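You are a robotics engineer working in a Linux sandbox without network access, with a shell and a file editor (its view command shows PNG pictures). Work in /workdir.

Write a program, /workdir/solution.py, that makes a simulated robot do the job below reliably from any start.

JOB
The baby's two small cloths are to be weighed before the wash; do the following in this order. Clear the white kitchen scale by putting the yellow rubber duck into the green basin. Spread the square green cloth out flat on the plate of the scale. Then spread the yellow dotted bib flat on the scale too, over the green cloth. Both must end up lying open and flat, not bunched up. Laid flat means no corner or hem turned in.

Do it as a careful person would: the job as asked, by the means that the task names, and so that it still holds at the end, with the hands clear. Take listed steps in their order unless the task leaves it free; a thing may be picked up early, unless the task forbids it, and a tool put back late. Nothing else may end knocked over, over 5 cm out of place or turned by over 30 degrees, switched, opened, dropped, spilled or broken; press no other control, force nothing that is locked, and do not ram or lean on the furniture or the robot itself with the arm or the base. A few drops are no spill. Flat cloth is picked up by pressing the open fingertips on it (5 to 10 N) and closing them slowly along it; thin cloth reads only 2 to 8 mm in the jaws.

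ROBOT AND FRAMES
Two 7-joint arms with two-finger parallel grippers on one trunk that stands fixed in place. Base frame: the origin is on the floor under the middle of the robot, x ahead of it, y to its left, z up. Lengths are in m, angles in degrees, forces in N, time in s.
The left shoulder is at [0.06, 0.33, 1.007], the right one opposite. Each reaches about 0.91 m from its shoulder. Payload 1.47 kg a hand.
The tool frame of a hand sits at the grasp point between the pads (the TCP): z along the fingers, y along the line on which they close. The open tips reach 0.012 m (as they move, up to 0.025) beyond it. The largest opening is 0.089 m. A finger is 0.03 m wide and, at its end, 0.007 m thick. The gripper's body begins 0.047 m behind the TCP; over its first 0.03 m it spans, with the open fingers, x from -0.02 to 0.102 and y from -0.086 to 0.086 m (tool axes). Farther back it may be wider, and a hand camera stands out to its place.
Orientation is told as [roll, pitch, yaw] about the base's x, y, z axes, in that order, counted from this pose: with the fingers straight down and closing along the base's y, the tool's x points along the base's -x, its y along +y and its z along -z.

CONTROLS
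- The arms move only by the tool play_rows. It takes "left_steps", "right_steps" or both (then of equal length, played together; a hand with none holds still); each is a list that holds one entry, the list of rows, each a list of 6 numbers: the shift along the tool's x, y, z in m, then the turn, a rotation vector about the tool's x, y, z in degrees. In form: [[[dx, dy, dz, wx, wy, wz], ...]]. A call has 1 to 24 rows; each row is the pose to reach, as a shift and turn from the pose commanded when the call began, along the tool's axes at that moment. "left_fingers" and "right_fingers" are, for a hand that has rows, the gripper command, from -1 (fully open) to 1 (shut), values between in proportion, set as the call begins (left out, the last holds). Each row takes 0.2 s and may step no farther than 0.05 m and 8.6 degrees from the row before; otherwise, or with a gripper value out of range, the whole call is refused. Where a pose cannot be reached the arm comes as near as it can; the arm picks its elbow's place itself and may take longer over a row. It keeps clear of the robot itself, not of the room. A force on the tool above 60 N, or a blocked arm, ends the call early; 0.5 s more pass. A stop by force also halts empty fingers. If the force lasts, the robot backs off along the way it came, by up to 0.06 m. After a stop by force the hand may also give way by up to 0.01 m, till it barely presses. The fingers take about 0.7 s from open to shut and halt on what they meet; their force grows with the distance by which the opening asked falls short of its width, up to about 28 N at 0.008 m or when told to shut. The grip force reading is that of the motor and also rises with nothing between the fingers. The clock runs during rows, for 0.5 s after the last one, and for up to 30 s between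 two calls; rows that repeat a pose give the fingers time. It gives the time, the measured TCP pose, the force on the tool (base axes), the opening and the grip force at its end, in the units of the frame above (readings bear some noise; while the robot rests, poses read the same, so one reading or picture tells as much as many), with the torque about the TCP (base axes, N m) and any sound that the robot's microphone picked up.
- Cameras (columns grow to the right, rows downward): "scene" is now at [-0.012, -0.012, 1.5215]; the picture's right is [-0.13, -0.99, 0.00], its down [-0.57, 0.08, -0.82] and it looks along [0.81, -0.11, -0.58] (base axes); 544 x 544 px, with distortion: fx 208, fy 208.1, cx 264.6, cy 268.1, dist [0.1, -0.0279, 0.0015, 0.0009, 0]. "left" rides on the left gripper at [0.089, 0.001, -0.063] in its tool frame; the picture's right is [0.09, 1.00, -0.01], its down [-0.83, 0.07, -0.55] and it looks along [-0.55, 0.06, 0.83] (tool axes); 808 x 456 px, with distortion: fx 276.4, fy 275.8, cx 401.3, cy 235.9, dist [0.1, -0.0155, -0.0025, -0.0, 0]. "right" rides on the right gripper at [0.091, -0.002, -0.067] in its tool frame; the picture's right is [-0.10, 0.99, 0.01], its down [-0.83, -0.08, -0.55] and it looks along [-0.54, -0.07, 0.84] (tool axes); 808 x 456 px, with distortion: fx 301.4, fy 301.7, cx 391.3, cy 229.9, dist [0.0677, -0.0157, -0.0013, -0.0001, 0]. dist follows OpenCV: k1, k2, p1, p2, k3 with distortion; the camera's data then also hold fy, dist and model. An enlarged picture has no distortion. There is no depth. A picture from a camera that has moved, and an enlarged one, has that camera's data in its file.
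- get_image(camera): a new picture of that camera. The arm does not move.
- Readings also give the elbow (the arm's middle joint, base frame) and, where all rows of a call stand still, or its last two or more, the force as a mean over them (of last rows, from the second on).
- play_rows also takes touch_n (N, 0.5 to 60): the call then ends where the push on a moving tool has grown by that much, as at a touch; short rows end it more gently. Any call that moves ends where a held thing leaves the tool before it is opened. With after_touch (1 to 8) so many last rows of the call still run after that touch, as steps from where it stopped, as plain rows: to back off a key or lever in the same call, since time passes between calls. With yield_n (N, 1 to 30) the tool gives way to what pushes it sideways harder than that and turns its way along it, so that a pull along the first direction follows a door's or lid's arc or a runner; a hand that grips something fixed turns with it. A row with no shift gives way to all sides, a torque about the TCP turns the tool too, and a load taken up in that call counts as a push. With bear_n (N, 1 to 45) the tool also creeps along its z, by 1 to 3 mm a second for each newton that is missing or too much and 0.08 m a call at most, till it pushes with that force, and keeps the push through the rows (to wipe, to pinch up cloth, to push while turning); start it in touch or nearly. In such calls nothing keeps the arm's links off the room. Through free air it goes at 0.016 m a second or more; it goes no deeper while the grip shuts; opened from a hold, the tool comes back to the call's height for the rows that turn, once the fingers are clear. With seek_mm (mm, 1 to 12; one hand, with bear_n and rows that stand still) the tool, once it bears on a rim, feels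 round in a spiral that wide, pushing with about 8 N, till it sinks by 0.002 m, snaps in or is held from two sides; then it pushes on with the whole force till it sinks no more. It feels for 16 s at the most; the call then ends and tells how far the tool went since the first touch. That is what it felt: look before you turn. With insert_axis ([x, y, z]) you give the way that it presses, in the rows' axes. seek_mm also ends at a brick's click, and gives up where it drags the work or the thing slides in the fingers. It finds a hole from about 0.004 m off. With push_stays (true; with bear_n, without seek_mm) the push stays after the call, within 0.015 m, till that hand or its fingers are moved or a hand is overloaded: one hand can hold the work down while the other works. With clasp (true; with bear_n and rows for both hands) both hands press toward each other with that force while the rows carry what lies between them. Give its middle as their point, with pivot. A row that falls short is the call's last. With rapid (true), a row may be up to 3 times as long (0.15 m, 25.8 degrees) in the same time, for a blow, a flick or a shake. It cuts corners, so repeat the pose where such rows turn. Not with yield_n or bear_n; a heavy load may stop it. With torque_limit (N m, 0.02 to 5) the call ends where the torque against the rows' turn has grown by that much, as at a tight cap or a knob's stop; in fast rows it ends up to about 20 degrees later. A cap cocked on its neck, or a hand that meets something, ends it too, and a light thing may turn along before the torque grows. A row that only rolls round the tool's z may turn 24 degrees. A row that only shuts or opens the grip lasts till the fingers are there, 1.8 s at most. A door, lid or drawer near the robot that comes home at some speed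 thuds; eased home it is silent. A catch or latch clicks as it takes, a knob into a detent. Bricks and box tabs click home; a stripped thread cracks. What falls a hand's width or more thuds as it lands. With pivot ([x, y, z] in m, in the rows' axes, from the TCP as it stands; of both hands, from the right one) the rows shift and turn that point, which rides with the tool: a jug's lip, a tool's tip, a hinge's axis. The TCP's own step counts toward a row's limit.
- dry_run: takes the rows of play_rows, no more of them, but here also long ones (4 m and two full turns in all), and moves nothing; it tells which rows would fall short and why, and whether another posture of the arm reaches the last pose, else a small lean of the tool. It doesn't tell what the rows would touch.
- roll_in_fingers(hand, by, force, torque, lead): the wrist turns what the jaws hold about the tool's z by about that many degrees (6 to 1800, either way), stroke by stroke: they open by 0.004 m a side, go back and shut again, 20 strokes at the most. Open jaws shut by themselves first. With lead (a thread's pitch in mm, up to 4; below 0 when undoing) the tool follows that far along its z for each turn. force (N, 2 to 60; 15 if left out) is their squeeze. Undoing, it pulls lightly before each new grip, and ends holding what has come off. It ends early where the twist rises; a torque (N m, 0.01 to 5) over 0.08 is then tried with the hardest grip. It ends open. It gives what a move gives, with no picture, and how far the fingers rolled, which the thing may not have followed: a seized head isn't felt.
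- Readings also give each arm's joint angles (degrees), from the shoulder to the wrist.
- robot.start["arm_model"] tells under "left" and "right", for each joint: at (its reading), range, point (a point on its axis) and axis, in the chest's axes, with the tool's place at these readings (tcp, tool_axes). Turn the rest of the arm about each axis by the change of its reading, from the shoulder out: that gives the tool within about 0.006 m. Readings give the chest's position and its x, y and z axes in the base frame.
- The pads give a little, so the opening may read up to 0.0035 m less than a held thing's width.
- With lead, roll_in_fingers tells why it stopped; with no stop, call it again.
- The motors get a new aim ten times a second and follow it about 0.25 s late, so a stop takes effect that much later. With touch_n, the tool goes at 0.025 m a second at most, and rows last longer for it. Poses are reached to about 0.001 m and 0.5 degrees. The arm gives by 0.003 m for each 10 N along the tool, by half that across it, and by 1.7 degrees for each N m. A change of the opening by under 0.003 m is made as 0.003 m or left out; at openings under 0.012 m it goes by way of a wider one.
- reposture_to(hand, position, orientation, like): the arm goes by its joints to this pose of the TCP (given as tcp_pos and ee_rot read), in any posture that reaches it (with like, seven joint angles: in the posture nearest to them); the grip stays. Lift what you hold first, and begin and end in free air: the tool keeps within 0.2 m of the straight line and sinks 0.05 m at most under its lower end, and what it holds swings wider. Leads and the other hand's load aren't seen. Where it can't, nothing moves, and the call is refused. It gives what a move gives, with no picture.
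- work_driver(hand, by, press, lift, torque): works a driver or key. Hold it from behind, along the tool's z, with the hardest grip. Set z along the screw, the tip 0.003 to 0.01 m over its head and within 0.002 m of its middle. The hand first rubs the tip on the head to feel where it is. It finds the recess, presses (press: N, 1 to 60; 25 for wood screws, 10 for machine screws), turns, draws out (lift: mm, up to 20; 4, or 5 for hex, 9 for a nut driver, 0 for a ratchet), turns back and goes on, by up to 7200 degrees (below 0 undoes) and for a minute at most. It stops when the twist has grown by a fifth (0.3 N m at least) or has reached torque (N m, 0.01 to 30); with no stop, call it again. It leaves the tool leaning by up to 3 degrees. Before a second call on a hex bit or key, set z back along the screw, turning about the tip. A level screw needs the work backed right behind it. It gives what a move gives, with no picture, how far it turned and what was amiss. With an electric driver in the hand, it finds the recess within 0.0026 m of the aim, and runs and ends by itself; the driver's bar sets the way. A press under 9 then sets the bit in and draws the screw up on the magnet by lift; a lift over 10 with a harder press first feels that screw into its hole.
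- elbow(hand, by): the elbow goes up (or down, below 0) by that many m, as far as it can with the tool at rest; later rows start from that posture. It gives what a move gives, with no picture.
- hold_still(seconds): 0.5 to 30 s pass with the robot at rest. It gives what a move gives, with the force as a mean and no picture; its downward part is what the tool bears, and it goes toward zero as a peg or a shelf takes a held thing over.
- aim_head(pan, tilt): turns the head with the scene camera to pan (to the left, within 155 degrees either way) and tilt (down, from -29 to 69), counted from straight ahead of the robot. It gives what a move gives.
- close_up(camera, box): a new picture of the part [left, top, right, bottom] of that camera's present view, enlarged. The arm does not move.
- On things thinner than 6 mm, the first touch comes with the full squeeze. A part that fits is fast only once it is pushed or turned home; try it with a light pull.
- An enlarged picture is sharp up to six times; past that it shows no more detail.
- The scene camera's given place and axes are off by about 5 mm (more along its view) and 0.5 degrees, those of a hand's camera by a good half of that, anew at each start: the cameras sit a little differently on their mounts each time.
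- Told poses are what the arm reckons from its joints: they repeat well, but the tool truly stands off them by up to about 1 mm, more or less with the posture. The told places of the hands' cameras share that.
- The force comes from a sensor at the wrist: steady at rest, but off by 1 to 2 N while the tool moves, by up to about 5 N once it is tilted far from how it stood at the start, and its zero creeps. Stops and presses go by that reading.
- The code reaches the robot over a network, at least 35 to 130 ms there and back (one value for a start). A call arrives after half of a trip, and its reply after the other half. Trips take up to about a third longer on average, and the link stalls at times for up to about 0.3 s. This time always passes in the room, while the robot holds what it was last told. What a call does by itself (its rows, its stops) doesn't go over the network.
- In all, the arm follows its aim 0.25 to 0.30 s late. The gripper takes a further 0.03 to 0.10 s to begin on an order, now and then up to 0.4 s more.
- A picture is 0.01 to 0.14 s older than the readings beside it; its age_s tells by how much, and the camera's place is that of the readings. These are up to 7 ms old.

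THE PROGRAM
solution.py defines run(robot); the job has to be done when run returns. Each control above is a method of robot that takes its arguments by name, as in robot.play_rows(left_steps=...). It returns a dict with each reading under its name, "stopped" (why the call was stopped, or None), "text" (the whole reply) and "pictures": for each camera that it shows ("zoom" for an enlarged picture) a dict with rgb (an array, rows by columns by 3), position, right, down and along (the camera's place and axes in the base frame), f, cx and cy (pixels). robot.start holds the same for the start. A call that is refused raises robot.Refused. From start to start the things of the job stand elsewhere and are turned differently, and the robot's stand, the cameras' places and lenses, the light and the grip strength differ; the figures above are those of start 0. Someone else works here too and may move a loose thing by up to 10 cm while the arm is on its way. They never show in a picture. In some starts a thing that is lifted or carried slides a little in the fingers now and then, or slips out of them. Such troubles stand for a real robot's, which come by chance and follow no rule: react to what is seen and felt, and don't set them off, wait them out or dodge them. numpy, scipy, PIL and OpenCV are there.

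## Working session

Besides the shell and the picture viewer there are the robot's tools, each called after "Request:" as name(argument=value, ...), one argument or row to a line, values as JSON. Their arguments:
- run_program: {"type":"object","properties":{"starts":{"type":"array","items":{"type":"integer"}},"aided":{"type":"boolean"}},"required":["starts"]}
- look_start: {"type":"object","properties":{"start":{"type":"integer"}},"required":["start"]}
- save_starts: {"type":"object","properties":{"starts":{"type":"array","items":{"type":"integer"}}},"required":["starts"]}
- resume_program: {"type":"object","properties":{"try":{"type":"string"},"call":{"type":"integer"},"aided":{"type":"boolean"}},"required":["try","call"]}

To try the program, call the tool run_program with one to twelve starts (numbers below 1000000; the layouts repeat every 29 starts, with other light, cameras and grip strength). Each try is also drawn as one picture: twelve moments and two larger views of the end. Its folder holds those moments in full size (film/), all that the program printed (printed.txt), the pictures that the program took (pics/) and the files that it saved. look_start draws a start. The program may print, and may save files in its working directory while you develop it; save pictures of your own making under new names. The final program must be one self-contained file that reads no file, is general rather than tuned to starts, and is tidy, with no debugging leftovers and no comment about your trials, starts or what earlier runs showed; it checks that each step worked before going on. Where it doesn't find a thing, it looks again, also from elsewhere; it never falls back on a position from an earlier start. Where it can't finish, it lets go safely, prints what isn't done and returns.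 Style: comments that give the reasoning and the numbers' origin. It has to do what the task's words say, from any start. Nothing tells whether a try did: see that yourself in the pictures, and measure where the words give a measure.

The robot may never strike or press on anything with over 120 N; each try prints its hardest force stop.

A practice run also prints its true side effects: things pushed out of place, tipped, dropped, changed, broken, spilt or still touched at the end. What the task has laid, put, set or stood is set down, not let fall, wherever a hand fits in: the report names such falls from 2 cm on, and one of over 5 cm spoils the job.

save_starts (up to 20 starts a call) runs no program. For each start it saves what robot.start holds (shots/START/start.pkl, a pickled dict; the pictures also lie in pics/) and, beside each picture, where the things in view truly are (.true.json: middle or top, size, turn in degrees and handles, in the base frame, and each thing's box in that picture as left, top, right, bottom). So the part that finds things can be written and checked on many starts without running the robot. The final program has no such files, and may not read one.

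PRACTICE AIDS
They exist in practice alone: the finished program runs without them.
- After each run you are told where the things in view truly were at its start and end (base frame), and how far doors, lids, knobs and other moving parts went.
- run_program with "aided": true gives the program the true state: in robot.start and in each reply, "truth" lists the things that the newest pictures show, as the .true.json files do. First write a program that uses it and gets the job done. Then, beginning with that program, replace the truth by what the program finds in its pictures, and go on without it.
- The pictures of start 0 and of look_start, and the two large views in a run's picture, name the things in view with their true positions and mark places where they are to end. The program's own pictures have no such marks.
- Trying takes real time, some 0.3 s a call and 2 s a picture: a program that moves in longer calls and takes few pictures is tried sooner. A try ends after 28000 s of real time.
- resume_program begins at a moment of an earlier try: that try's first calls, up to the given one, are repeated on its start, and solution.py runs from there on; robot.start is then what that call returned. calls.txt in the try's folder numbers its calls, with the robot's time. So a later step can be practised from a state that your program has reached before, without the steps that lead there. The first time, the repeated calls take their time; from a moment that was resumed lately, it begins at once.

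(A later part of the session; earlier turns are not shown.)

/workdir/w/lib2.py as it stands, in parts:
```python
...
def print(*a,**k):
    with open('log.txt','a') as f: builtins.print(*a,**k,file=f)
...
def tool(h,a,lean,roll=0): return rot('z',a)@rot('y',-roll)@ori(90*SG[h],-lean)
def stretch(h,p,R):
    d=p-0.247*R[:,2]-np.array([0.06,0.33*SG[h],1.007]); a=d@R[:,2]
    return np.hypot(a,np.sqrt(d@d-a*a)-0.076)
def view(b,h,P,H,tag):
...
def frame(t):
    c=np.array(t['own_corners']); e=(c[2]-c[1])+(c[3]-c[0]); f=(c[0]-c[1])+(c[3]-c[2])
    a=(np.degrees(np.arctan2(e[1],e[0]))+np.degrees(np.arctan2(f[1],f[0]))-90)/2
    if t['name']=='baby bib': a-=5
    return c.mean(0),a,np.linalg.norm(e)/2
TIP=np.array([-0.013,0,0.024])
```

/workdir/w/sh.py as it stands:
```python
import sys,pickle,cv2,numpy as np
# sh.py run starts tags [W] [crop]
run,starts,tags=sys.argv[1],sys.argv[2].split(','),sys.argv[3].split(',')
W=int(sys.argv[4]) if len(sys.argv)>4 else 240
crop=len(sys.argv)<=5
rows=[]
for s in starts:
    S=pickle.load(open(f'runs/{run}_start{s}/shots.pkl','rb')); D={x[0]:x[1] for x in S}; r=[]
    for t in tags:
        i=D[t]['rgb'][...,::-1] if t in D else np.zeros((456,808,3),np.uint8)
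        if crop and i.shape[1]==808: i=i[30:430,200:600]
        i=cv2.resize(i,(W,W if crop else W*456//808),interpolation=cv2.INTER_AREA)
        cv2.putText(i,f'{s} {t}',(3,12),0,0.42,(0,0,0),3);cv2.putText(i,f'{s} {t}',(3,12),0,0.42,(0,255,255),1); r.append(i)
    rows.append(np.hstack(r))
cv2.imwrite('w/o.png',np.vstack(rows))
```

View /workdir/w/o.png

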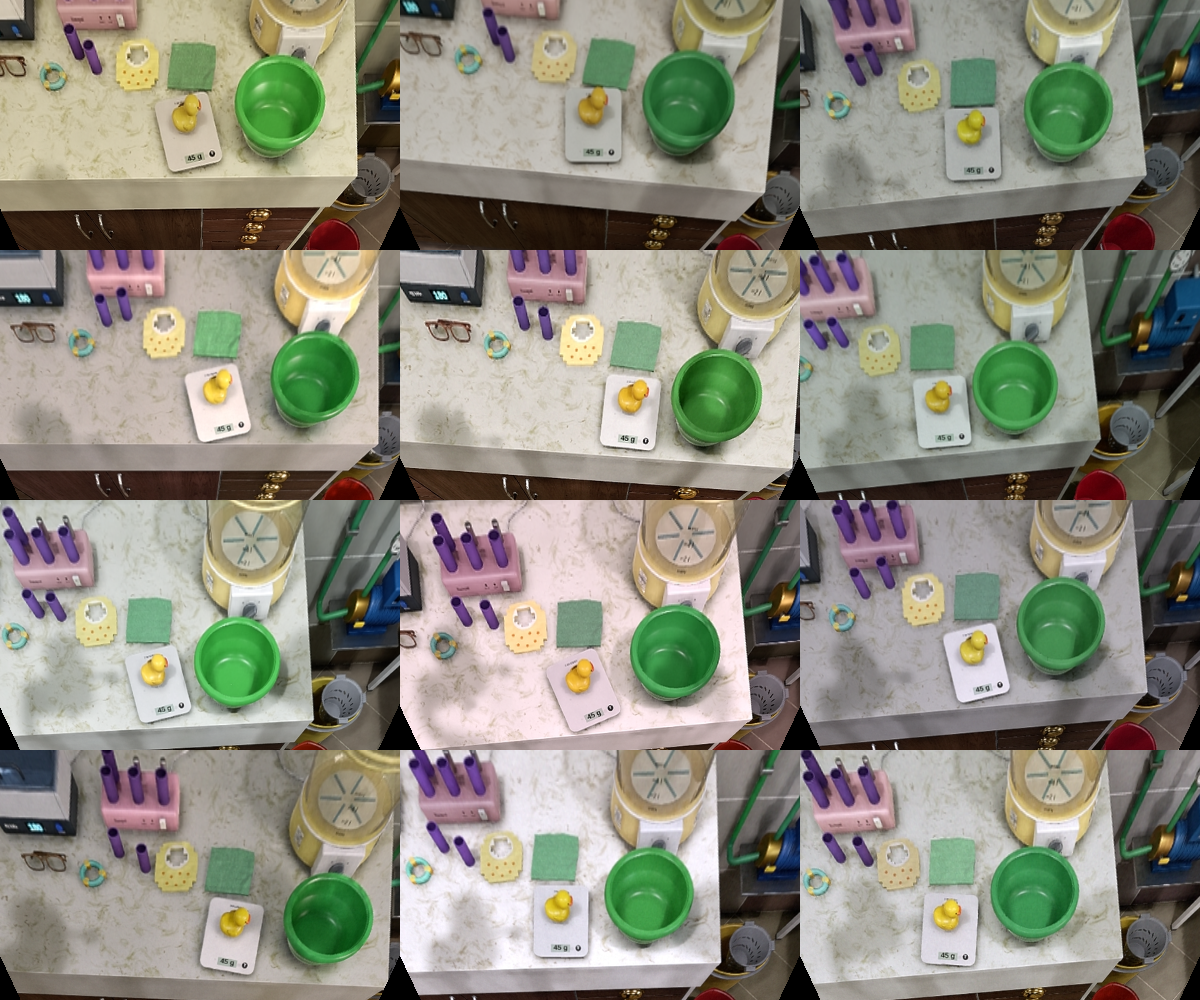

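```bash
cd /workdir && mkdir -p p && cat > p/a_geom.py <<'E'
"""Clears the kitchen scale, then spreads the green cloth and the bib on it.

The head camera tells roughly where things are, a hand camera measures them from close by, and
heights come from touch.  The right hand moves the duck and the left hand the cloths.  A cloth
is pinched along the middle of one edge, so that it hangs like a curtain, and is laid down hem
first.  Every step is looked at afterwards and done again if it has not worked.

Lengths are in m, angles in degrees and forces in N, in the base frame unless said otherwise.
"""
import cv2
import numpy as np
from scipy import ndimage, optimize
from scipy.spatial.transform import Rotation

UP = np.array([0.0, 0.0, 1.0])
FINGERS_DOWN = np.diag([-1.0, 1.0, -1.0])     # tool axes at roll = pitch = yaw = 0
SIDE = {'left': 1, 'right': -1}


class Unfinished(Exception):
    """A step cannot be completed; the message says what is amiss."""


# --------------------------------------------------------------------------- geometry

def rot(axes, degrees):
    return Rotation.from_euler(axes, degrees, degrees=True).as_matrix()


def unit(heading):
    """The level unit vector with that heading."""
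    return np.array([np.cos(np.radians(heading)), np.sin(np.radians(heading)), 0.0])


def heading_of(vector):
    return float(np.degrees(np.arctan2(vector[1], vector[0])))


def wrap(angle, period=360):
    return (angle + period / 2) % period - period / 2


def at_height(point, z):
    return np.array([point[0], point[1], z])


def apart(a, b):
    """Level distance between two points."""
    return float(np.hypot(a[0] - b[0], a[1] - b[1]))


# --------------------------------------------------------------------------- pictures

def project(picture, points):
    """Pixel (column, row) of base-frame points; far outside the picture for what is not in view."""
    offset = np.asarray(points, float) - picture['position']
    depth = np.maximum(offset @ picture['along'], 1e-3)
    x, y = offset @ picture['right'] / depth, offset @ picture['down'] / depth
    k1, k2, p1, p2, k3 = picture.get('dist', np.zeros(5))
    r2 = x * x + y * y
    gain = 1 + r2 * (k1 + r2 * (k2 + r2 * k3))
    u = x * gain + 2 * p1 * x * y + p2 * (r2 + 2 * x * x)
    v = y * gain + p1 * (r2 + 2 * y * y) + 2 * p2 * x * y
    pixels = np.stack([picture['f'] * u + picture['cx'],
                       picture.get('fy', picture['f']) * v + picture['cy']], -1)
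    pixels[r2 > 2.6] = -1000      # past the picture's corners the lens polynomial folds back
    return pixels


def rays(picture, pixels):
    """Base-frame directions of the lines of sight through those pixels."""
    lens = np.array([[picture['f'], 0, picture['cx']],
                     [0, picture.get('fy', picture['f']), picture['cy']], [0, 0, 1]], float)
    dist = np.asarray(picture.get('dist', np.zeros(5)), float)
    xy = cv2.undistortPoints(np.asarray(pixels, float).reshape(-1, 1, 2), lens, dist)[:, 0]
    return xy[:, :1] * picture['right'] + xy[:, 1:] * picture['down'] + picture['along']


class TopView:
    """A picture redrawn on the level plane through `centre`: rows run along x, columns along y."""

    def __init__(self, picture, centre, half_size, step):
        half_x, half_y = np.broadcast_to(half_size, 2)
        self.picture, self.step = picture, step
        self.origin = np.array([centre[0] - half_x, centre[1] - half_y, centre[2]])
        rows, columns = np.mgrid[:int(2 * half_x / step) + 1, :int(2 * half_y / step) + 1]
        self.points = self.place(rows, columns)
        pixels = project(picture, self.points).astype(np.float32)
        height, width = picture['rgb'].shape[:2]
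        self.seen = ((pixels >= 0) & (pixels <= [width - 1, height - 1])).all(-1)
        self.rgb = cv2.remap(np.asarray(picture['rgb'], np.float32), pixels, None,
                             cv2.INTER_LINEAR, borderMode=cv2.BORDER_REPLICATE)

    def place(self, rows, columns):
        return self.origin + self.step * np.stack([rows, columns, np.zeros_like(rows)], -1)

    def sample(self, layer, points):
        """Values of a layer of this view under base-frame points."""
        cells = (np.asarray(points)[..., :2] - self.origin[:2]) / self.step
        return ndimage.map_coordinates(np.asarray(layer, np.float32), np.moveaxis(cells, -1, 0),
                                       order=1, mode='nearest')

    def white(self):
        """The colour of the near-white counter, which fills most of any view: the light's cast."""
        pixels = self.rgb[self.seen]
        pixels = pixels[pixels.min(-1) >= 0.7 * np.percentile(pixels.min(-1), 90)]
        return np.median(pixels[pixels.min(-1) >= np.median(pixels.min(-1))], axis=0)

    def colours(self):
        """Hue, saturation and brightness against the counter's white; black where unseen."""
        return colours(self.rgb * self.seen[..., None], self.white())


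def colours(rgb, white):
    smooth = cv2.GaussianBlur(np.asarray(rgb, np.float32), (0, 0), 0.8)     # against the grain
    return cv2.split(cv2.cvtColor((smooth / white).astype(np.float32), cv2.COLOR_RGB2HSV))


E
cat > w/t2.py <<'E'
import pickle,glob,sys
exec(open('p/a_geom.py').read())
np.set_printoptions(precision=2,suppress=True,linewidth=200)
R={}
def add(k,v,P,r):
    H,S,V=v.colours(); m=(np.linalg.norm(v.points[...,:2]-P[:2],axis=-1)<r)&v.seen&(V>0.15)
    if m.sum()>5: R.setdefault(k,[]).append([np.percentile(x[m],[10,50,90]) for x in (H,S,V)])
for f in sorted(glob.glob('runs/00[678]*/shots.pkl')):
    for t,p,T,r in pickle.load(open(f,'rb')):
        if t not in('over0','wip_top','bab_top','duck_top','duck_pre','basin','all','wip_pre','bab_pre'): continue
        cam='head' if t=='over0' else 'pre' if 'pre' in t else 'hand'
        for n,k,rad,dz in (('wiping cloth','wip',0.04,0),('baby bib','bab',0.022,0),('rubber duck','duc',0.02,0),('drip basin','bas',0.1,0.045),('kitchen scale','sca',0.05,0.008),('baby bib','counter',0.04,0)):
            if not(t in('over0','all') or t[:3]==k) or (k=='sca' and t!='all'): continue
            P=np.array(T[n]['centre'])+[{'bab':-0.03,'counter':-0.12}.get(k,0),0.03*(k=='counter'),dz]
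            v=TopView(p,P,0.3,0.003)
            add((k,cam),v,P,rad)
for k in sorted(R):
    a=np.array(R[k]); print(k,len(a),*[f"{n}: p10min {a[:,i,0].min():.2f} med {a[:,i,1].min():.2f}..{a[:,i,1].max():.2f} p90max {a[:,i,2].max():.2f} |" for i,n in enumerate('HSV')])
E
python3 w/t2.py
```

```text
('bab', 'hand') 34 H: p10min 28.08 med 34.95..83.66 p90max 115.94 | S: p10min 0.03 med 0.05..0.47 p90max 0.59 | V: p10min 0.15 med 0.16..1.25 p90max 1.27 |
('bab', 'head') 12 H: p10min 36.82 med 43.35..55.42 p90max 56.79 | S: p10min 0.25 med 0.27..0.40 p90max 0.48 | V: p10min 0.88 med 0.93..1.26 p90max 1.28 |
('bab', 'pre') 12 H: p10min 30.05 med 41.07..64.38 p90max 65.26 | S: p10min 0.24 med 0.35..0.47 p90max 0.63 | V: p10min 0.23 med 0.75..1.04 p90max 1.08 |
('bas', 'hand') 19 H: p10min 50.52 med 118.06..135.02 p90max 137.68 | S: p10min 0.40 med 0.54..0.76 p90max 0.95 | V: p10min 0.19 med 0.42..0.56 p90max 0.82 |
('bas', 'head') 12 H: p10min 114.31 med 115.89..135.42 p90max 136.46 | S: p10min 0.49 med 0.55..0.74 p90max 0.83 | V: p10min 0.40 med 0.53..0.77 p90max 0.87 |
('counter', 'hand') 22 H: p10min 29.15 med 43.42..229.59 p90max 299.40 | S: p10min 0.00 med 0.01..0.15 p90max 0.96 | V: p10min 0.15 med 0.19..1.10 p90max 1.14 |
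('counter', 'head') 12 H: p10min 22.13 med 40.29..84.00 p90max 274.24 | S: p10min 0.00 med 0.01..0.05 p90max 0.09 | V: p10min 0.74 med 0.80..1.00 p90max 1.05 |
('duc', 'hand') 18 H: p10min 40.04 med 41.27..54.20 p90max 55.67 | S: p10min 0.37 med 0.57..0.95 p90max 0.99 | V: p10min 0.53 med 0.70..1.19 p90max 1.30 |
('duc', 'head') 12 H: p10min 42.23 med 44.23..54.90 p90max 56.42 | S: p10min 0.53 med 0.66..0.86 p90max 0.95 | V: p10min 0.77 med 0.85..1.17 p90max 1.27 |
('duc', 'pre') 12 H: p10min 38.59 med 40.72..53.89 p90max 55.83 | S: p10min 0.44 med 0.67..0.91 p90max 0.95 | V: p10min 0.43 med 0.73..1.01 p90max 1.16 |
('sca', 'hand') 22 H: p10min 6.12 med 51.89..308.08 p90max 353.78 | S: p10min 0.00 med 0.01..0.23 p90max 0.91 | V: p10min 0.64 med 0.72..1.09 p90max 1.20 |
('wip', 'hand') 34 H: p10min 59.33 med 124.24..150.50 p90max 152.20 | S: p10min 0.03 med 0.30..0.42 p90max 0.45 | V: p10min 0.18 med 0.38..0.80 p90max 0.90 |
('wip', 'head') 12 H: p10min 121.71 med 122.77..151.57 p90max 152.48 | S: p10min 0.25 med 0.26..0.37 p90max 0.38 | V: p10min 0.67 med 0.68..0.99 p90max 1.02 |
('wip', 'pre') 12 H: p10min 101.09 med 124.90..151.00 p90max 154.04 | S: p10min 0.08 med 0.31..0.43 p90max 0.44 | V: p10min 0.20 med 0.53..0.68 p90max 0.82 |
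```

```bash
cd /workdir && cat > w/t3.py <<'E'
exec(open('w/lib.py').read()); P=print; exec(open('w/lib2.py').read())
for s in range(20):
    T={t['name']:t for t in json.load(open(f'shots/{s}/pics/000_scene.true.json'))['things']}
    for c in('left','right'): T.update({t['name']:t for t in json.load(open(f'shots/{s}/pics/000_{c}.true.json'))['things']})
    o=f'{s:2d}'
    for n in('wiping cloth','baby bib'):
        c,a,L=frame(T[n]); a+=5*(n[0]=='b'); g=c-unit(a)*(L/2-0.008); o+=f' | {n[0]} {g[0]:.3f},{g[1]:.3f} a{a:.0f}:'
        for roll in(0,3,5,7,10):
            l=next((l for l in range(0,60,2) if stretch('left',g-tool('left',a,l,roll)@(TIP*[min(1,l/15),1,1]),tool('left',a,l,roll))<0.642),99); o+=f' {l}'
    if not o.count(' 0 0 0 0 0')==2: P(o)
E
python3 w/t3.py; python3 w/sh.py 006 0,5,11 basin,duck_top,duck_pre,duck_over 330 1
```

```text
 0 | w 0.789,0.017 a-5: 99 99 99 99 99 | b 0.798,0.173 a2: 99 99 20 8 0
 4 | w 0.734,0.072 a0: 4 0 0 0 0 | b 0.728,0.225 a7: 0 0 0 0 0
 5 | w 0.701,-0.095 a-9: 42 28 22 16 8 | b 0.720,0.060 a-2: 0 0 0 0 0
 9 | w 0.735,-0.042 a-5: 99 32 24 18 8 | b 0.743,0.109 a2: 0 0 0 0 0
14 | w 0.788,-0.016 a-11: 99 99 99 99 99 | b 0.813,0.139 a-4: 99 99 99 99 99
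```

View /workdir/w/o.png

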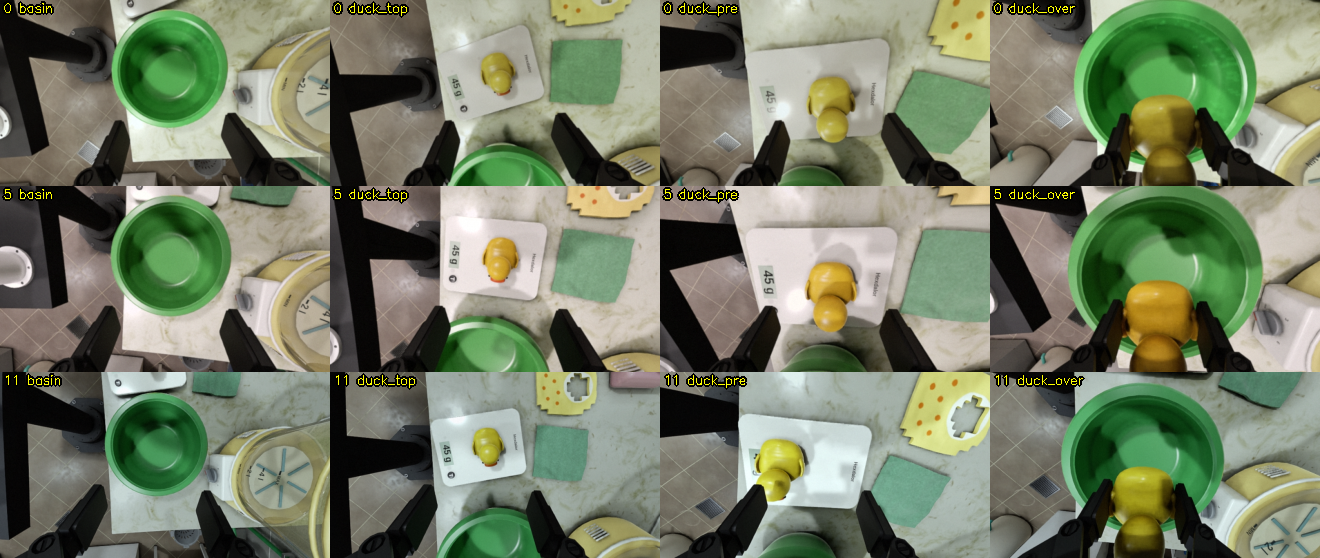

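```bash
cd /workdir && cat > p/b_find.py <<'E'
# --------------------------------------------------------------------------- finding things

# Nominal sizes of the things; the real ones differ by a few percent.
BASIN_RADIUS, BASIN_HEIGHT = 0.118, 0.094
DUCK_HEIGHT = 0.071
SCALE_LENGTH, SCALE_WIDTH, SCALE_HEIGHT = 0.207, 0.160, 0.017
PLATE_AHEAD = 0.017                  # the plate's middle lies this far beyond the scale's
BUTTON = (-0.082, -0.051)            # the tare button, along and across from the scale's middle


def is_green(hue, saturation, value):
    return (hue > 95) & (hue < 175) & (saturation > 0.17) & (value > 0.17)


def is_yellow(hue, saturation, value):
    return (hue > 12) & (hue < 72) & (saturation > 0.19) & (value > 0.3)


def is_duck_yellow(hue, saturation, value):
    """The rubber is saturated (over 0.55 but for its highlights); the bib stays under 0.5."""
    return is_yellow(hue, saturation, value) & (saturation > 0.52)


def disc(radius):
    size = 2 * max(1, int(round(radius))) + 1
    return cv2.getStructuringElement(cv2.MORPH_ELLIPSE, (size, size))


def blobs(view, mask, speck=0.003):
    """The connected parts of a mask, without specks and threads of less than that radius."""
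    clean = cv2.morphologyEx(mask.astype(np.uint8), cv2.MORPH_OPEN, disc(speck / view.step))
    count, labels, stats, _ = cv2.connectedComponentsWithStats(clean)
    return [labels == k for k in range(1, count) if stats[k, -1] * view.step ** 2 > 0.0004]


def area(view, mask):
    return mask.sum() * view.step ** 2


def sweep_counter(first, second):
    """Height of the plane on which two pictures, taken some way apart, agree best."""
    def texture(picture, z):
        view = TopView(picture, (0.65, 0.1, z), (0.3, 0.5), 0.004)
        detail = view.rgb - cv2.GaussianBlur(view.rgb, (0, 0), 3)
        energy = cv2.GaussianBlur((detail ** 2).sum(-1), (0, 0), 4)
        return detail / np.sqrt(energy + 1e-4)[..., None], view.seen

    def agreement(z):
        (a, a_seen), (b, b_seen) = (texture(picture, z) for picture in pair)
        return (a * b).sum(-1)[a_seen & b_seen].mean()

    pair = [dict(p, rgb=cv2.GaussianBlur(np.log(p['rgb'] + np.float32(10)), (0, 0), 1))
            for p in (first, second)]
    rough = max(np.arange(0.64, 0.90, 0.008), key=agreement)
    return float(max(rough + np.arange(-0.006, 0.007, 0.002), key=agreement))


def find_basin(picture, near, counter, half_size=0.25):
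    """Middle and radius of the green rim, or None.  Part of the rim may be hidden."""
    view = TopView(picture, at_height(near, counter + BASIN_HEIGHT), half_size, 0.002)
    green = (is_green(*view.colours()) - 0.5 * view.seen).astype(np.float32)
    distance = view.step * np.hypot(*np.mgrid[-72:73, -72:73])
    best, found = 0.4, None              # at least that share of the circle has to show
    for radius in np.arange(0.88, 1.13, 0.016) * BASIN_RADIUS:
        inside, outside = (abs(distance - radius + side * 0.004) < 0.003 for side in (1, -1))
        ring = (inside / inside.sum() - outside / outside.sum()).astype(np.float32)
        score = cv2.filter2D(green, -1, ring, borderType=cv2.BORDER_CONSTANT)
        if score.max() > best:
            best, found = score.max(), (view.points.reshape(-1, 3)[score.argmax()], radius)
    return found


def find_duck(picture, near, half_size, step=0.002):
    """Middle and long axis of the duck's outline on the plane through `near`, or None."""
    view = TopView(picture, near, half_size, step)
    hue, saturation, value = view.colours()
    # Brass knobs and yellow things on the floor have neither counter nor basin around them.
    backdrop = ((saturation < 0.2) & (value > 0.35)) | is_green(hue, saturation, value)
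    best, found = 0.0, None
    for blob in blobs(view, is_duck_yellow(hue, saturation, value), 0.005):
        blob = ndimage.binary_fill_holes(blob)
        around = (cv2.dilate(blob.astype(np.uint8), disc(0.02 / step)) > 0) & ~blob & view.seen
        if not 0.0015 < area(view, blob) < 0.009 or backdrop[around].mean() < 0.4:
            continue
        score = np.median(saturation[blob]) * min(np.median(value[blob]), 0.8)
        if score > best:
            points = view.points[blob]
            axis = np.linalg.eigh(np.cov(points[:, :2].T))[1][:, 1]
            best, found = score, (points.mean(0), heading_of(axis))
    return found


def find_scale(picture, near, counter):
    """Middle of the top, heading (display to plate) and relative size of the scale, or None.

    White on white, its edges are faint, so the black tare button is found first; then the
    outline is swung about the button till it lies on four straight edges."""
    view = TopView(picture, at_height(near, counter + SCALE_HEIGHT), 0.25, 0.001)
    light = cv2.GaussianBlur(np.log(view.rgb.mean(-1) + 10), (0, 0), 1.2)
    slope = np.gradient(light)
    distance = np.hypot(*np.mgrid[-14:15, -14:15])
    ring = (abs(distance - 13) < 0.8).astype(np.uint8)
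    spot = cv2.erode(light, ring) - cv2.filter2D(light, -1, (distance < 7) / (distance < 7).sum())
    peaks = (spot > 0.3) & (spot == cv2.dilate(spot, disc(10))) & view.seen
    run = np.linspace(-0.38, 0.38, 40)[:, None]      # the straight part of a side

    def middle_of(button, heading, size):
        return button - size * (BUTTON[0] * unit(heading) + BUTTON[1] * unit(heading + 90))

    def edge_score(middle, heading, size):
        score = 0.0
        for k in range(4):
            out, along = unit(heading + 90 * k), unit(heading + 90 * k + 90)
            depth, length = (SCALE_LENGTH, SCALE_WIDTH)[::1 if k % 2 == 0 else -1]
            side = middle + size * (out * depth / 2 + along * length * run)
            across = sum(out[i] * view.sample(slope[i], side) for i in (0, 1))
            score += np.sqrt(abs(np.clip(across, -0.06, 0.06).mean())) / 4
        return score

    best, found = 0.08, None
    for button in view.points[peaks][np.argsort(-spot[peaks])[:3]]:
        def cost(v):      # heading, size in percent, and the button's shift in mm
            middle = middle_of(button + [v[2] / 1000, v[3] / 1000, 0], v[0], v[1] / 100)
            return 2e-4 * (v[2] ** 2 + v[3] ** 2) - edge_score(middle, v[0], v[1] / 100)

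        start = min(((h, s, 0, 0) for h in range(-60, 61) for s in np.arange(91, 110, 1.5)), key=cost)
        fit = optimize.minimize(cost, start, method='Nelder-Mead', options={
            'initial_simplex': start + np.eye(5, 4), 'xatol': 0.1, 'fatol': 1e-4})
        if -fit.fun > best:
            heading, size, dx, dy = fit.x / [1, 100, 1000, 1000]
            best, found = -fit.fun, (middle_of(button + [dx, dy, 0], heading, size), heading, size)
    return found


def camera_shift(picture, position, axes):
    """How far a hand camera truly stands from its told place, along the fingers' closing line.

    The black fingers are mirror images about the tool's middle plane, so their outlines,
    drawn on the plane of their front faces, must be too."""
    along, across = np.meshgrid(np.arange(-0.004, 0.008, 0.001), np.arange(0, 0.06, 0.00025),
                                indexing='ij')
    gaps = []
    for side in (1, -1):
        points = position + np.stack([np.full_like(along, 0.015), side * across, along], -1) @ axes.T
        grey = cv2.remap(picture['rgb'].max(-1), project(picture, points).astype(np.float32), None,
                         cv2.INTER_LINEAR)
        gaps.append(across[0][(grey < 55).argmax(1)])
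    return float(np.median(gaps[1] - gaps[0]) / 2)


E
cat > w/t4.py <<'E'
import pickle,glob,sys,time
exec(open('p/a_geom.py').read()+open('p/b_find.py').read())
np.set_printoptions(precision=0,suppress=True,linewidth=200)
mm=lambda a,b:'%+.0f,%+.0f'%tuple(1e3*(np.array(a)[:2]-np.array(b)[:2]))
for f in sorted(glob.glob('runs/006*/shots.pkl')):
    D={x[0]:x[1:] for x in pickle.load(open(f,'rb'))}; o=f.split('start')[1][:2]+' B'
    T=D['over0'][1]; z=T['drip basin']['foot_top_z'][0]
    for t in('over0','basin','duck_over'):
        p,T,r=D[t]; c=T['drip basin']['centre']; b=find_basin(p,c,z); o+=' '+(mm(b[0],c) if b else 'none')
    o+=' | D'
    for t in('over0','duck_top','duck_pre'):
        p,T,r=D[t]; c=T['rubber duck']['centre']; b=find_duck(p,at_height(c,z+0.057),0.2) if t!='over0' else find_duck(p,(0.68,0,z+0.057),(0.38,0.6),0.003); o+=' '+(mm(b[0],c)+'/%+.0f'%wrap(b[1]-T['rubber duck']['yaw'],180) if b else 'none')
    o+=' | S'
    for t in('over0','duck_top','scale','wip_laid','bab_laid'):
        if t not in D: continue
        p,T,r=D[t]; c=T['kitchen scale']['centre']; t0=time.time(); b=find_scale(p,c,z); o+=' '+(mm(b[0],c)+'/%+.0f'%wrap(b[1]-T['kitchen scale']['yaw']-90) if b else 'none')
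    print(o,'%.1fs'%(time.time()-t0))
E
python3 w/t4.py
```

```text
Traceback (most recent call last):
  File "/workdir/w/t4.py", line 16, in <module>
    p,T,r=D[t]; c=T['kitchen scale']['centre']; t0=time.time(); b=find_scale(p,c,z); o+=' '+(mm(b[0],c)+'/%+.0f'%wrap(b[1]-T['kitchen scale']['yaw']-90) if b else 'none')
                  ~^^^^^^^^^^^^^^^^^
KeyError: 'kitchen scale'
```

```bash
cd /workdir && nproc && sed -i "s/c=T\['kitchen scale'\]\['centre'\]/c=np.array(T['kitchen scale pan']['top'])-0.017*unit(T['kitchen scale pan']['yaw']+90)/; s/T\['kitchen scale'\]/T['kitchen scale pan']/" w/t4.py && python3 w/t4.py
```

```text
2
0/ B -6,+16 +0,+2 +0,+2 | D -12,+14/+58 +1,+3/+6 +7,+1/-1 | S -4,+12/+0 +0,+0/+0 -1,-5/-0 -2,-4/-0 -1,-4/-0 1.0s
10 B -2,-4 +2,-4 +4,-2 | D -3,-5/+40 +2,-2/+1 +4,-1/+3 | S +3,-4/-0 +2,-3/+1 +2,+2/-0 -0,+4/-1 -1,+2/-0 0.9s
11 B +2,-8 +4,-0 +4,+2 | D +2,-7/+48 +3,-1/+1 +6,+4/-11 | S +9,-7/-0 +4,-2/-0 +6,-1/-0 +5,+0/+0 +5,+0/-0 0.9s
12 B -14,+8 +0,+4 +2,+4 | D -17,+7/+50 +1,+4/+3 +9,+9/+3 | S -11,+6/+1 -1,+3/+0 +3,-3/-0 +3,-3/-0 +3,-4/-0 0.6s
13 B -6,-2 -2,+2 -2,+2 | D -11,-3/+64 -0,+2/+1 -0,+0/-1 | S -2,-3/+1 -0,+1/+1 -1,+3/+1 -9,+9/+3 -5,-1/+0 0.9s
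14 B +6,+0 -4,-2 -4,-4 | D -4,+0/+65 -3,-1/+1 -1,-2/+5 | S +4,+1/-0 -5,-3/-0 +2,-2/-0 +3,+0/-0 +4,-2/-0 0.9s
15 B -4,-2 -2,-2 -2,+0 | D -4,-6/+62 -2,-1/+3 -2,-1/+1 | S +248,-226/-42 -3,-2/+1 -0,-1/+0 +1,-0/+0 +1,-1/+0 0.9s
4/ B +2,+8 -2,-2 -2,-2 | D -4,+8/+62 -0,-2/-1 +0,-2/+2 | S +5,+9/+0 -1,-3/+0 +2,-1/-0 +3,+0/-0 +4,-0/-0 0.9s
5/ B -6,+2 -2,-2 +0,-4 | D -9,+1/+55 +1,-2/-0 +1,-6/+2 | S -2,-0/+0 -1,-3/+0 +1,+0/-0 +1,+1/-0 +0,+0/-0 0.9s
6/ B +0,+10 -4,+0 -4,+2 | D +1,+6/+64 -3,+1/-1 -2,-1/-3 | S +11,+8/-1 -3,-1/+0 +1,-3/-1 +1,-2/-0 +1,-3/-0 0.9s
8/ B -12,+8 +2,+0 +2,+2 | D -2,+3/+20 +2,+1/+3 +8,+9/-6 | S -4,+5/+1 +2,-0/+1 +1,+2/+0 -0,+1/+0 -0,-1/-0 0.9s
9/ B -10,+2 +0,+4 +0,+4 | D -10,+2/+48 -0,+6/+10 +8,+10/-4 | S -3,-2/+1 -0,+3/+1 -2,-0/+1 -2,-1/+1 -1,-0/+1 0.9s
```

```bash
cd /workdir && cat > w/t5.py <<'E'
import pickle,glob,sys,time
exec(open('p/a_geom.py').read()+open('p/b_find.py').read())
ims=[];raw=[]
for s in (11,13):
    D={x[0]:x[1:] for x in pickle.load(open(f'runs/006_start{s}/shots.pkl','rb'))}
    for t in('wip_top','wip_pre'):
        p,T,r=D[t]; pos=np.array(r['left_tcp_pos']); R=rot('xyz',r['left_ee_rot'])@FINGERS_DOWN
        al,ac=np.meshgrid(np.arange(0.045,-0.02,-0.0004),np.arange(-0.065,0.065,0.0004),indexing='ij')
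        P=pos+np.stack([0*al+0.0,ac,al],-1)@R.T
        i=cv2.remap(p['rgb'],project(p,P).astype(np.float32),None,1)[...,::-1].copy(); i[:,i.shape[1]//2]=(0,0,255); i[112,::4]=(255,0,0); ims.append(i); print(r['left_grip_width'],r['left_ee_rot'])
    raw.append(cv2.resize(p['rgb'][...,::-1],(650,367)))
cv2.imwrite('w/o.png',np.vstack([np.hstack(ims)[:,:1300],np.hstack(raw)]))
E
python3 w/t5.py
```

```text
0.0888 [-0.3, 24.9, 90.0]
0.0256 [-16.5, 43.8, 103.2]
0.0887 [0.0, 25.1, 90.0]
0.0261 [0.1, 10.1, 86.4]
```

View /workdir/w/o.png

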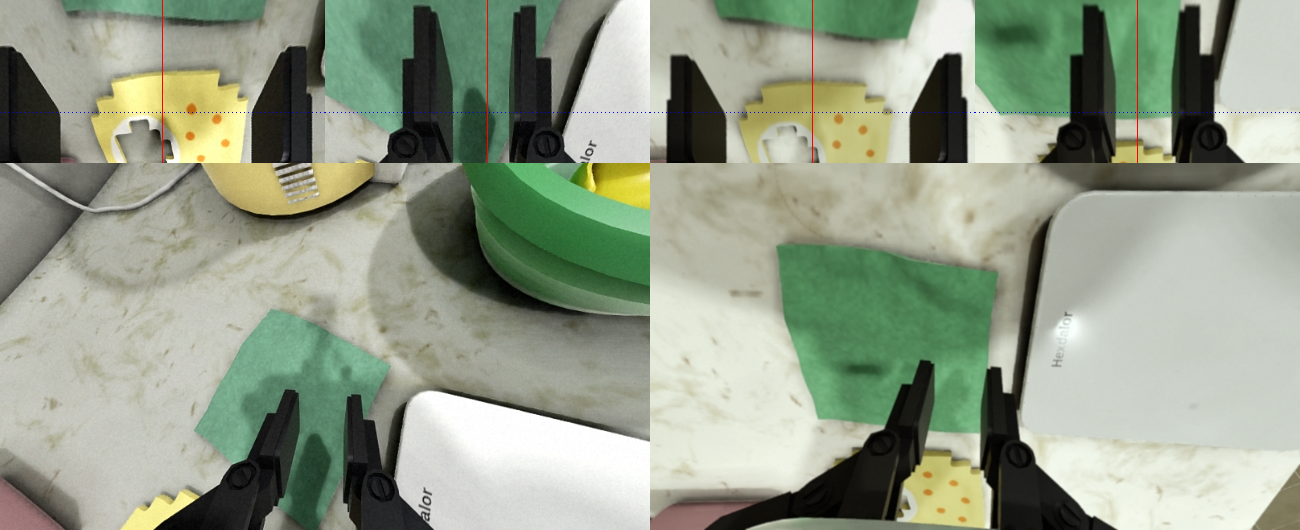

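```bash
cd /workdir && python3 - <<'E'
s=open('p/b_find.py').read()
s=s[:s.index('def camera_shift')]
s=s.replace("""        blob = ndimage.binary_fill_holes(blob)
        around = (cv2.dilate(blob.astype(np.uint8), disc(0.02 / step)) > 0) & ~blob & view.seen
""","""        glossy = grown(view, blob, 0.012) & is_yellow(hue, saturation, value) & (saturation > 0.3)
        blob = ndimage.binary_fill_holes(blob | glossy)
        around = grown(view, blob, 0.02) & ~blob & view.seen
""").replace('''def area(view''','''def grown(view, mask, by):
    return cv2.dilate(mask.astype(np.uint8), disc(by / view.step)) > 0


def area(view''')
s+='''def camera_shift(picture, position, axes):
    """How far a hand camera truly stands from its told place along the fingers' closing line.

    The gap between the black fingers is centred on the tool, so it has to look so when it is
    drawn on the plane of their rear edges (half of the finger's 0.03 width behind the TCP)."""
    along, across = np.meshgrid(np.arange(0.006, 0.016, 0.001), np.arange(0, 0.03, 0.00025),
                                indexing='ij')
    gaps = []
    for side in (1, -1):
        points = position + np.stack([np.full_like(along, -0.015), side * across, along], -1) @ axes.T
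        grey = cv2.remap(picture['rgb'].max(-1), project(picture, points).astype(np.float32), None,
                         cv2.INTER_LINEAR).mean(0)
        gaps.append(across[0, np.argmax(grey < grey.min() + 0.3 * np.ptp(grey))])
    return float(np.clip((gaps[1] - gaps[0]) / 2, -0.007, 0.007))


def basin_shade(view, basin):
    """The part of a view that the basin covers: a cone, whose foot is 0.62 as wide as its rim."""
    rim, radius = basin
    eye = np.asarray(view.picture['position'])
    covered = np.zeros(view.seen.shape, bool)
    for depth in np.linspace(0, 1, 6):
        share = (eye[2] - rim[2] + depth * BASIN_HEIGHT) / (eye[2] - view.origin[2])
        offset = (eye + share * (view.points - eye) - rim)[..., :2]
        covered |= np.linalg.norm(offset, axis=-1) < radius * (1 - 0.38 * depth) + 0.006
    return covered


class Cloth:
    """One of the cloths.  Its outline is learnt at first sight, where it lies open."""

    def __init__(self, name, has_colour, nominal_area):
        self.name, self.has_colour, self.nominal_area = name, has_colour, nominal_area
        self.outline = None       # in its own frame
        self.size = None          # extent along its own x and y

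    def mask(self, view, basin, under=None):
        """Where the cloth shows in a view (together with one lying on it), or None."""
        hue, saturation, value = view.colours()
        coloured = self.has_colour(hue, saturation, value)
        if under is not None:
            both = (coloured | under.has_colour(hue, saturation, value)).astype(np.uint8)
            coloured = cv2.morphologyEx(both, cv2.MORPH_CLOSE, disc(0.002 / view.step)) > 0
        centre = view.points.mean((0, 1))
        best, found = np.inf, None
        for blob in blobs(view, coloured & ~basin_shade(view, basin), 0.002):
            level = np.median(saturation[blob])
            # The edge is where the saturation has halved; this also sheds the marble's veins.
            parts = blobs(view, ndimage.binary_fill_holes(blob & (saturation > level / 2)))
            if level > 0.56 or not parts:
                continue
            whole = max(parts, key=np.sum)
            share = area(view, whole) / self.nominal_area
            cost = abs(np.log(share)) + apart(view.points[whole].mean(0), centre) / 0.2
            if 0.2 < share < 1.7 and cost < best:
                best, found = cost, whole
        return found

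    def learn(self, view, mask):
        # All edges, the bib's stepped ones too, run along two axes: average their direction.
        slope = np.gradient(cv2.GaussianBlur(mask.astype(np.float32), (0, 0), 1.5))
        normal = slope[0] + 1j * slope[1]
        heading = np.degrees(np.angle((normal ** 4).sum())) / 4
        contour = cv2.findContours(mask.astype(np.uint8), cv2.RETR_EXTERNAL, cv2.CHAIN_APPROX_NONE)[0][0]
        own = (view.place(contour[:, 0, 1], contour[:, 0, 0]) @ rot('z', heading)) * [1, 1, 0]
        low, high = np.percentile(own, [6, 94], axis=0)       # past the ripples of the hems
        self.outline, self.size = own - (low + high) / 2, (high - low)[:2]

    def fit(self, view, mask):
        """Middle and heading of the learnt outline where it hugs the mask best.

        A folded cloth fills only part of it, so the outline's border counts the most."""
        filled = mask.astype(np.float32)
        half = int(0.11 / view.step)

        def match(heading):
            cells = (self.outline @ rot('z', heading).T)[:, 1::-1] / view.step + half
            inside = cv2.fillPoly(np.zeros((2 * half + 1,) * 2, np.uint8), [cells.round().astype(np.int32)], 1)
            depth = cv2.distanceTransform(inside, cv2.DIST_L2, 3) * view.step
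            weight = np.where(inside, 4 + 3 * np.exp(-depth / 0.004), 0).astype(np.float32)
            score = cv2.filter2D(filled, -1, weight, borderType=cv2.BORDER_CONSTANT)
            return score.max(), heading, score.argmax()

        rough = max(map(match, range(-180, 180, 5)))[1]
        _, heading, cell = max(map(match, range(rough - 4, rough + 5)))
        return view.points.reshape(-1, 3)[cell], heading


class Edge:
    """A side of a cloth as it lies now."""

    def __init__(self, point, inward, length, gap):
        self.point = point        # on the cloth's border, halfway along this side
        self.inward = inward      # heading from there across the cloth
        self.length = length      # of the open cloth, along that heading
        self.gap = gap            # how far, on average, this side falls short of the open outline


class Sighting:
    """How a cloth lies, from its mask in a top view."""

    def __init__(self, cloth, view, mask):
        self.middle, heading = cloth.fit(view, mask)
        self.centroid = view.points[mask].mean(0)
        border = self.middle + cloth.outline @ rot('z', heading).T
        gaps = view.sample(ndimage.distance_transform_edt(~mask) * view.step, border)
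        self.worst_gap = float(gaps.max())
        self.edges = []
        for k in range(4):
            inward, length = wrap(heading + 90 * k), cloth.size[k % 2]
            along, across, _ = ((view.points[mask] - self.middle) @ rot('z', inward)).T
            line = np.clip(0, across.min() + 0.02, across.max() - 0.02)
            start = np.median([along[abs(across - line - strip) < 0.002].min(initial=length / 2)
                               for strip in np.linspace(-0.012, 0.012, 7)])
            point = self.middle + start * unit(inward) + line * unit(inward + 90)
            side = cloth.outline @ unit(90 * k) < 0.025 - length / 2
            self.edges.append(Edge(point, inward, length, float(gaps[side].mean())))


'''
open('p/b_find.py','w').write(s)
E
cat > w/t6.py <<'E'
import pickle,glob,sys,time
exec(open('p/a_geom.py').read()+open('p/b_find.py').read())
mm=lambda a,b:'%+.0f,%+.0f'%tuple(1e3*(np.array(a)[:2]-np.array(b)[:2]))
for f in sorted(glob.glob('runs/006*/shots.pkl')):
    D={x[0]:x[1:] for x in pickle.load(open(f,'rb'))}; o=f.split('start')[1][:2]
    T=D['over0'][1]; z=T['drip basin']['foot_top_z'][0]
    p=D['over0'][0]; B=find_basin(p,(0.68,0),z,(0.45,0.65)); 
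    for t in('duck_top','duck_pre'):
        p,T,r=D[t]; c=T['rubber duck']['centre']; b=find_duck(p,at_height(c,z+0.057),0.2); o+=' '+(mm(b[0],c)+'/%+.0f'%wrap(b[1]-T['rubber duck']['yaw'],180) if b else 'none')
    for C,k in((Cloth('wiping cloth',is_green,0.017),'wip'),(Cloth('baby bib',is_yellow,0.012),'bab')):
        p,T,r=D['over0']; v=TopView(p,(0.72,0.1,z),(0.36,0.55),0.003); m=C.mask(v,B); o+=f' | {k} '+(mm(v.points[m].mean(0),T[C.name]['centre']) if m is not None else 'none')
        if k+'_top' not in D: continue
        p,T,r=D[k+'_top']; t=T[C.name]; v=TopView(p,at_height(t['centre'],z+0.003),0.15,0.001); m=C.mask(v,B); C.learn(v,m); t0=time.time(); S=Sighting(C,v,m)
        e=min(S.edges,key=lambda e:abs(e.inward)); oc=np.array(t['own_corners'])
        o+=f" {mm(S.middle,oc.mean(0))} a{e.inward-heading_of(oc[2]-oc[1]+oc[3]-oc[0]):+.0f} {C.size[0]*1e3:.0f}x{C.size[1]*1e3:.0f} A{area(v,m)*1e4:.0f} g{S.worst_gap*1e3:.0f}"
        if k+'_pre' in D:
            p,T,r=D[k+'_pre']; o+=' sh%+.1f'%(1e3*camera_shift(p,np.array(r['left_tcp_pos']),rot('xyz',r['left_ee_rot'])@FINGERS_DOWN))
    print(o,'%.1f'%(time.time()-t0))
E
python3 w/t6.py
```

```text
0/ +1,+2/+2 +3,-1/-0 | wip +3,+14 +2,-7 a+1 141x141 A192 g1 sh+3.0 | bab +4,+16 +14,-1 a+0 175x140 A196 g1 sh+1.5 0.4
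10 +2,-2/+3 +4,-3/+0 | wip +10,-5 +2,+1 a+1 136x137 A180 g1 sh+1.9 | bab +0,-5 +3,+0 a+1 146x126 A165 g1 sh+2.5 0.4
11 +4,-1/+2 +5,+2/-15 | wip +19,-6 +7,-1 a+1 135x135 A176 g1 sh+2.9 | bab +11,-4 +6,-2 a+2 145x126 A163 g1 sh+3.4 0.4
12 +0,+3/+2 +8,+8/+1 | wip -6,+6 +4,-4 a+1 138x138 A185 g0 sh+2.6 | bab -2,+9 +4,-4 a+1 148x129 A171 g1 sh+2.4 0.4
13 -0,+2/+2 -0,-0/-2 | wip +6,-0 +1,+3 a+1 133x133 A171 g1 sh+0.1 | bab -5,+0 +1,+3 a+1 142x124 A158 g1 sh+0.3 0.4
14 -3,-1/+2 -3,-6/+0 | wip +13,+2 +6,-3 a-0 142x140 A192 g1 sh+4.1 | bab +0,+5 +6,-3 a+2 150x132 A177 g1 sh+4.0 0.4
15 -2,-2/+3 -2,-2/+1 | wip +12,-4 +3,-1 a+1 136x136 A177 g0 sh+1.9 | bab -0,-5 +2,-1 a+1 144x127 A162 g1 sh+3.5 0.4
4/ -1,-2/-1 -0,-4/-0 | wip +11,+11 +5,-2 a+1 137x136 A181 g1 sh+2.6 | bab +1,+11 +5,-1 a+1 147x128 A168 g1 sh+1.9 0.4
5/ +1,-2/-1 +1,-8/-0 | wip +4,-2 +4,-1 a+0 142x141 A192 g0 sh+2.9 | bab -6,+1 +4,-1 a+1 150x131 A176 g1 sh+2.1 0.4
6/ -3,+0/-0 -2,-1/-3 | wip +18,+11 +4,-4 a+1 132x132 A169 g1 sh+2.4 | bab +9,+11 +3,-3 a+2 141x124 A156 g1 sh+2.3 0.4
8/ +2,+1/+4 +8,+9/-4 | wip +1,+7 +2,-1 a+1 135x135 A176 g1 sh+3.1 | bab -10,+7 +2,-2 a+1 144x126 A161 g1 sh+2.6 0.4
9/ -1,+3/+2 +5,+10/+1 | wip +5,-3 +1,-3 a+1 132x132 A169 g1 sh-1.3 | bab -5,-1 -0,-2 a+1 138x121 A149 g1 sh-0.9 0.4
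```

```bash
cd /workdir && cat > w/t7.py <<'E'
import pickle,glob,sys,time
exec(open('p/a_geom.py').read()+open('p/b_find.py').read())
ims=[];rows=[]
def draw(v,m,S,txt):
    i=v.rgb.astype(np.uint8)[...,::-1].copy()
    if m is not None:
        cv2.drawContours(i,cv2.findContours(m.astype(np.uint8),0,1)[0],-1,(0,0,255),1)
        e=min(S.edges,key=lambda e:e.gap); q=((e.point-v.origin)/v.step).astype(int); cv2.circle(i,(int(q[1]),int(q[0])),5,(255,0,0),-1)
    i=cv2.resize(i[::-1,::-1][40:-40,40:-40],(160,160),interpolation=cv2.INTER_AREA); cv2.putText(i,txt,(2,10),0,0.36,(0,0,0),3);cv2.putText(i,txt,(2,10),0,0.36,(0,255,255),1); ims.append(i)
for f in sorted(glob.glob('runs/006*/shots.pkl')):
    D={x[0]:x[1:] for x in pickle.load(open(f,'rb'))}; s=f.split('start')[1][:2]
    T=D['over0'][1]; z=T['drip basin']['foot_top_z'][0]
    p=D['over0'][0]; B=find_basin(p,(0.68,0),z,(0.45,0.65)); 
    for C,k in((Cloth('wiping cloth',is_green,0.018),'wip'),(Cloth('baby bib',is_yellow,0.016),'bab')):
        p,T,r=D[k+'_top']; t=T[C.name]; v=TopView(p,at_height(t['centre'],z+0.003),0.15,0.001); m=C.mask(v,B); C.learn(v,m)
        if s=='0/': draw(v,m,Sighting(C,v,m),s)
        if k+'_laid' not in D: continue
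        p,T,r=D[k+'_laid']; t=T[C.name]; v=TopView(p,at_height(t['centre'],z+0.02+0.004*(k=='bab')),0.15,0.001); m=C.mask(v,B); S=m is not None and Sighting(C,v,m)
        draw(v,m,S,f"{s} {t['lies_open']} t{1e3*(t['top_z']-z-0.017):.0f} g{S and S.worst_gap*1e3:.0f}")
ims+=[ims[0]*0]*(-len(ims)%9)
cv2.imwrite('w/o.png',np.vstack([np.hstack(ims[k:k+9]) for k in range(0,len(ims),9)]))
E
python3 w/t7.py
```

```text
(no output)
```

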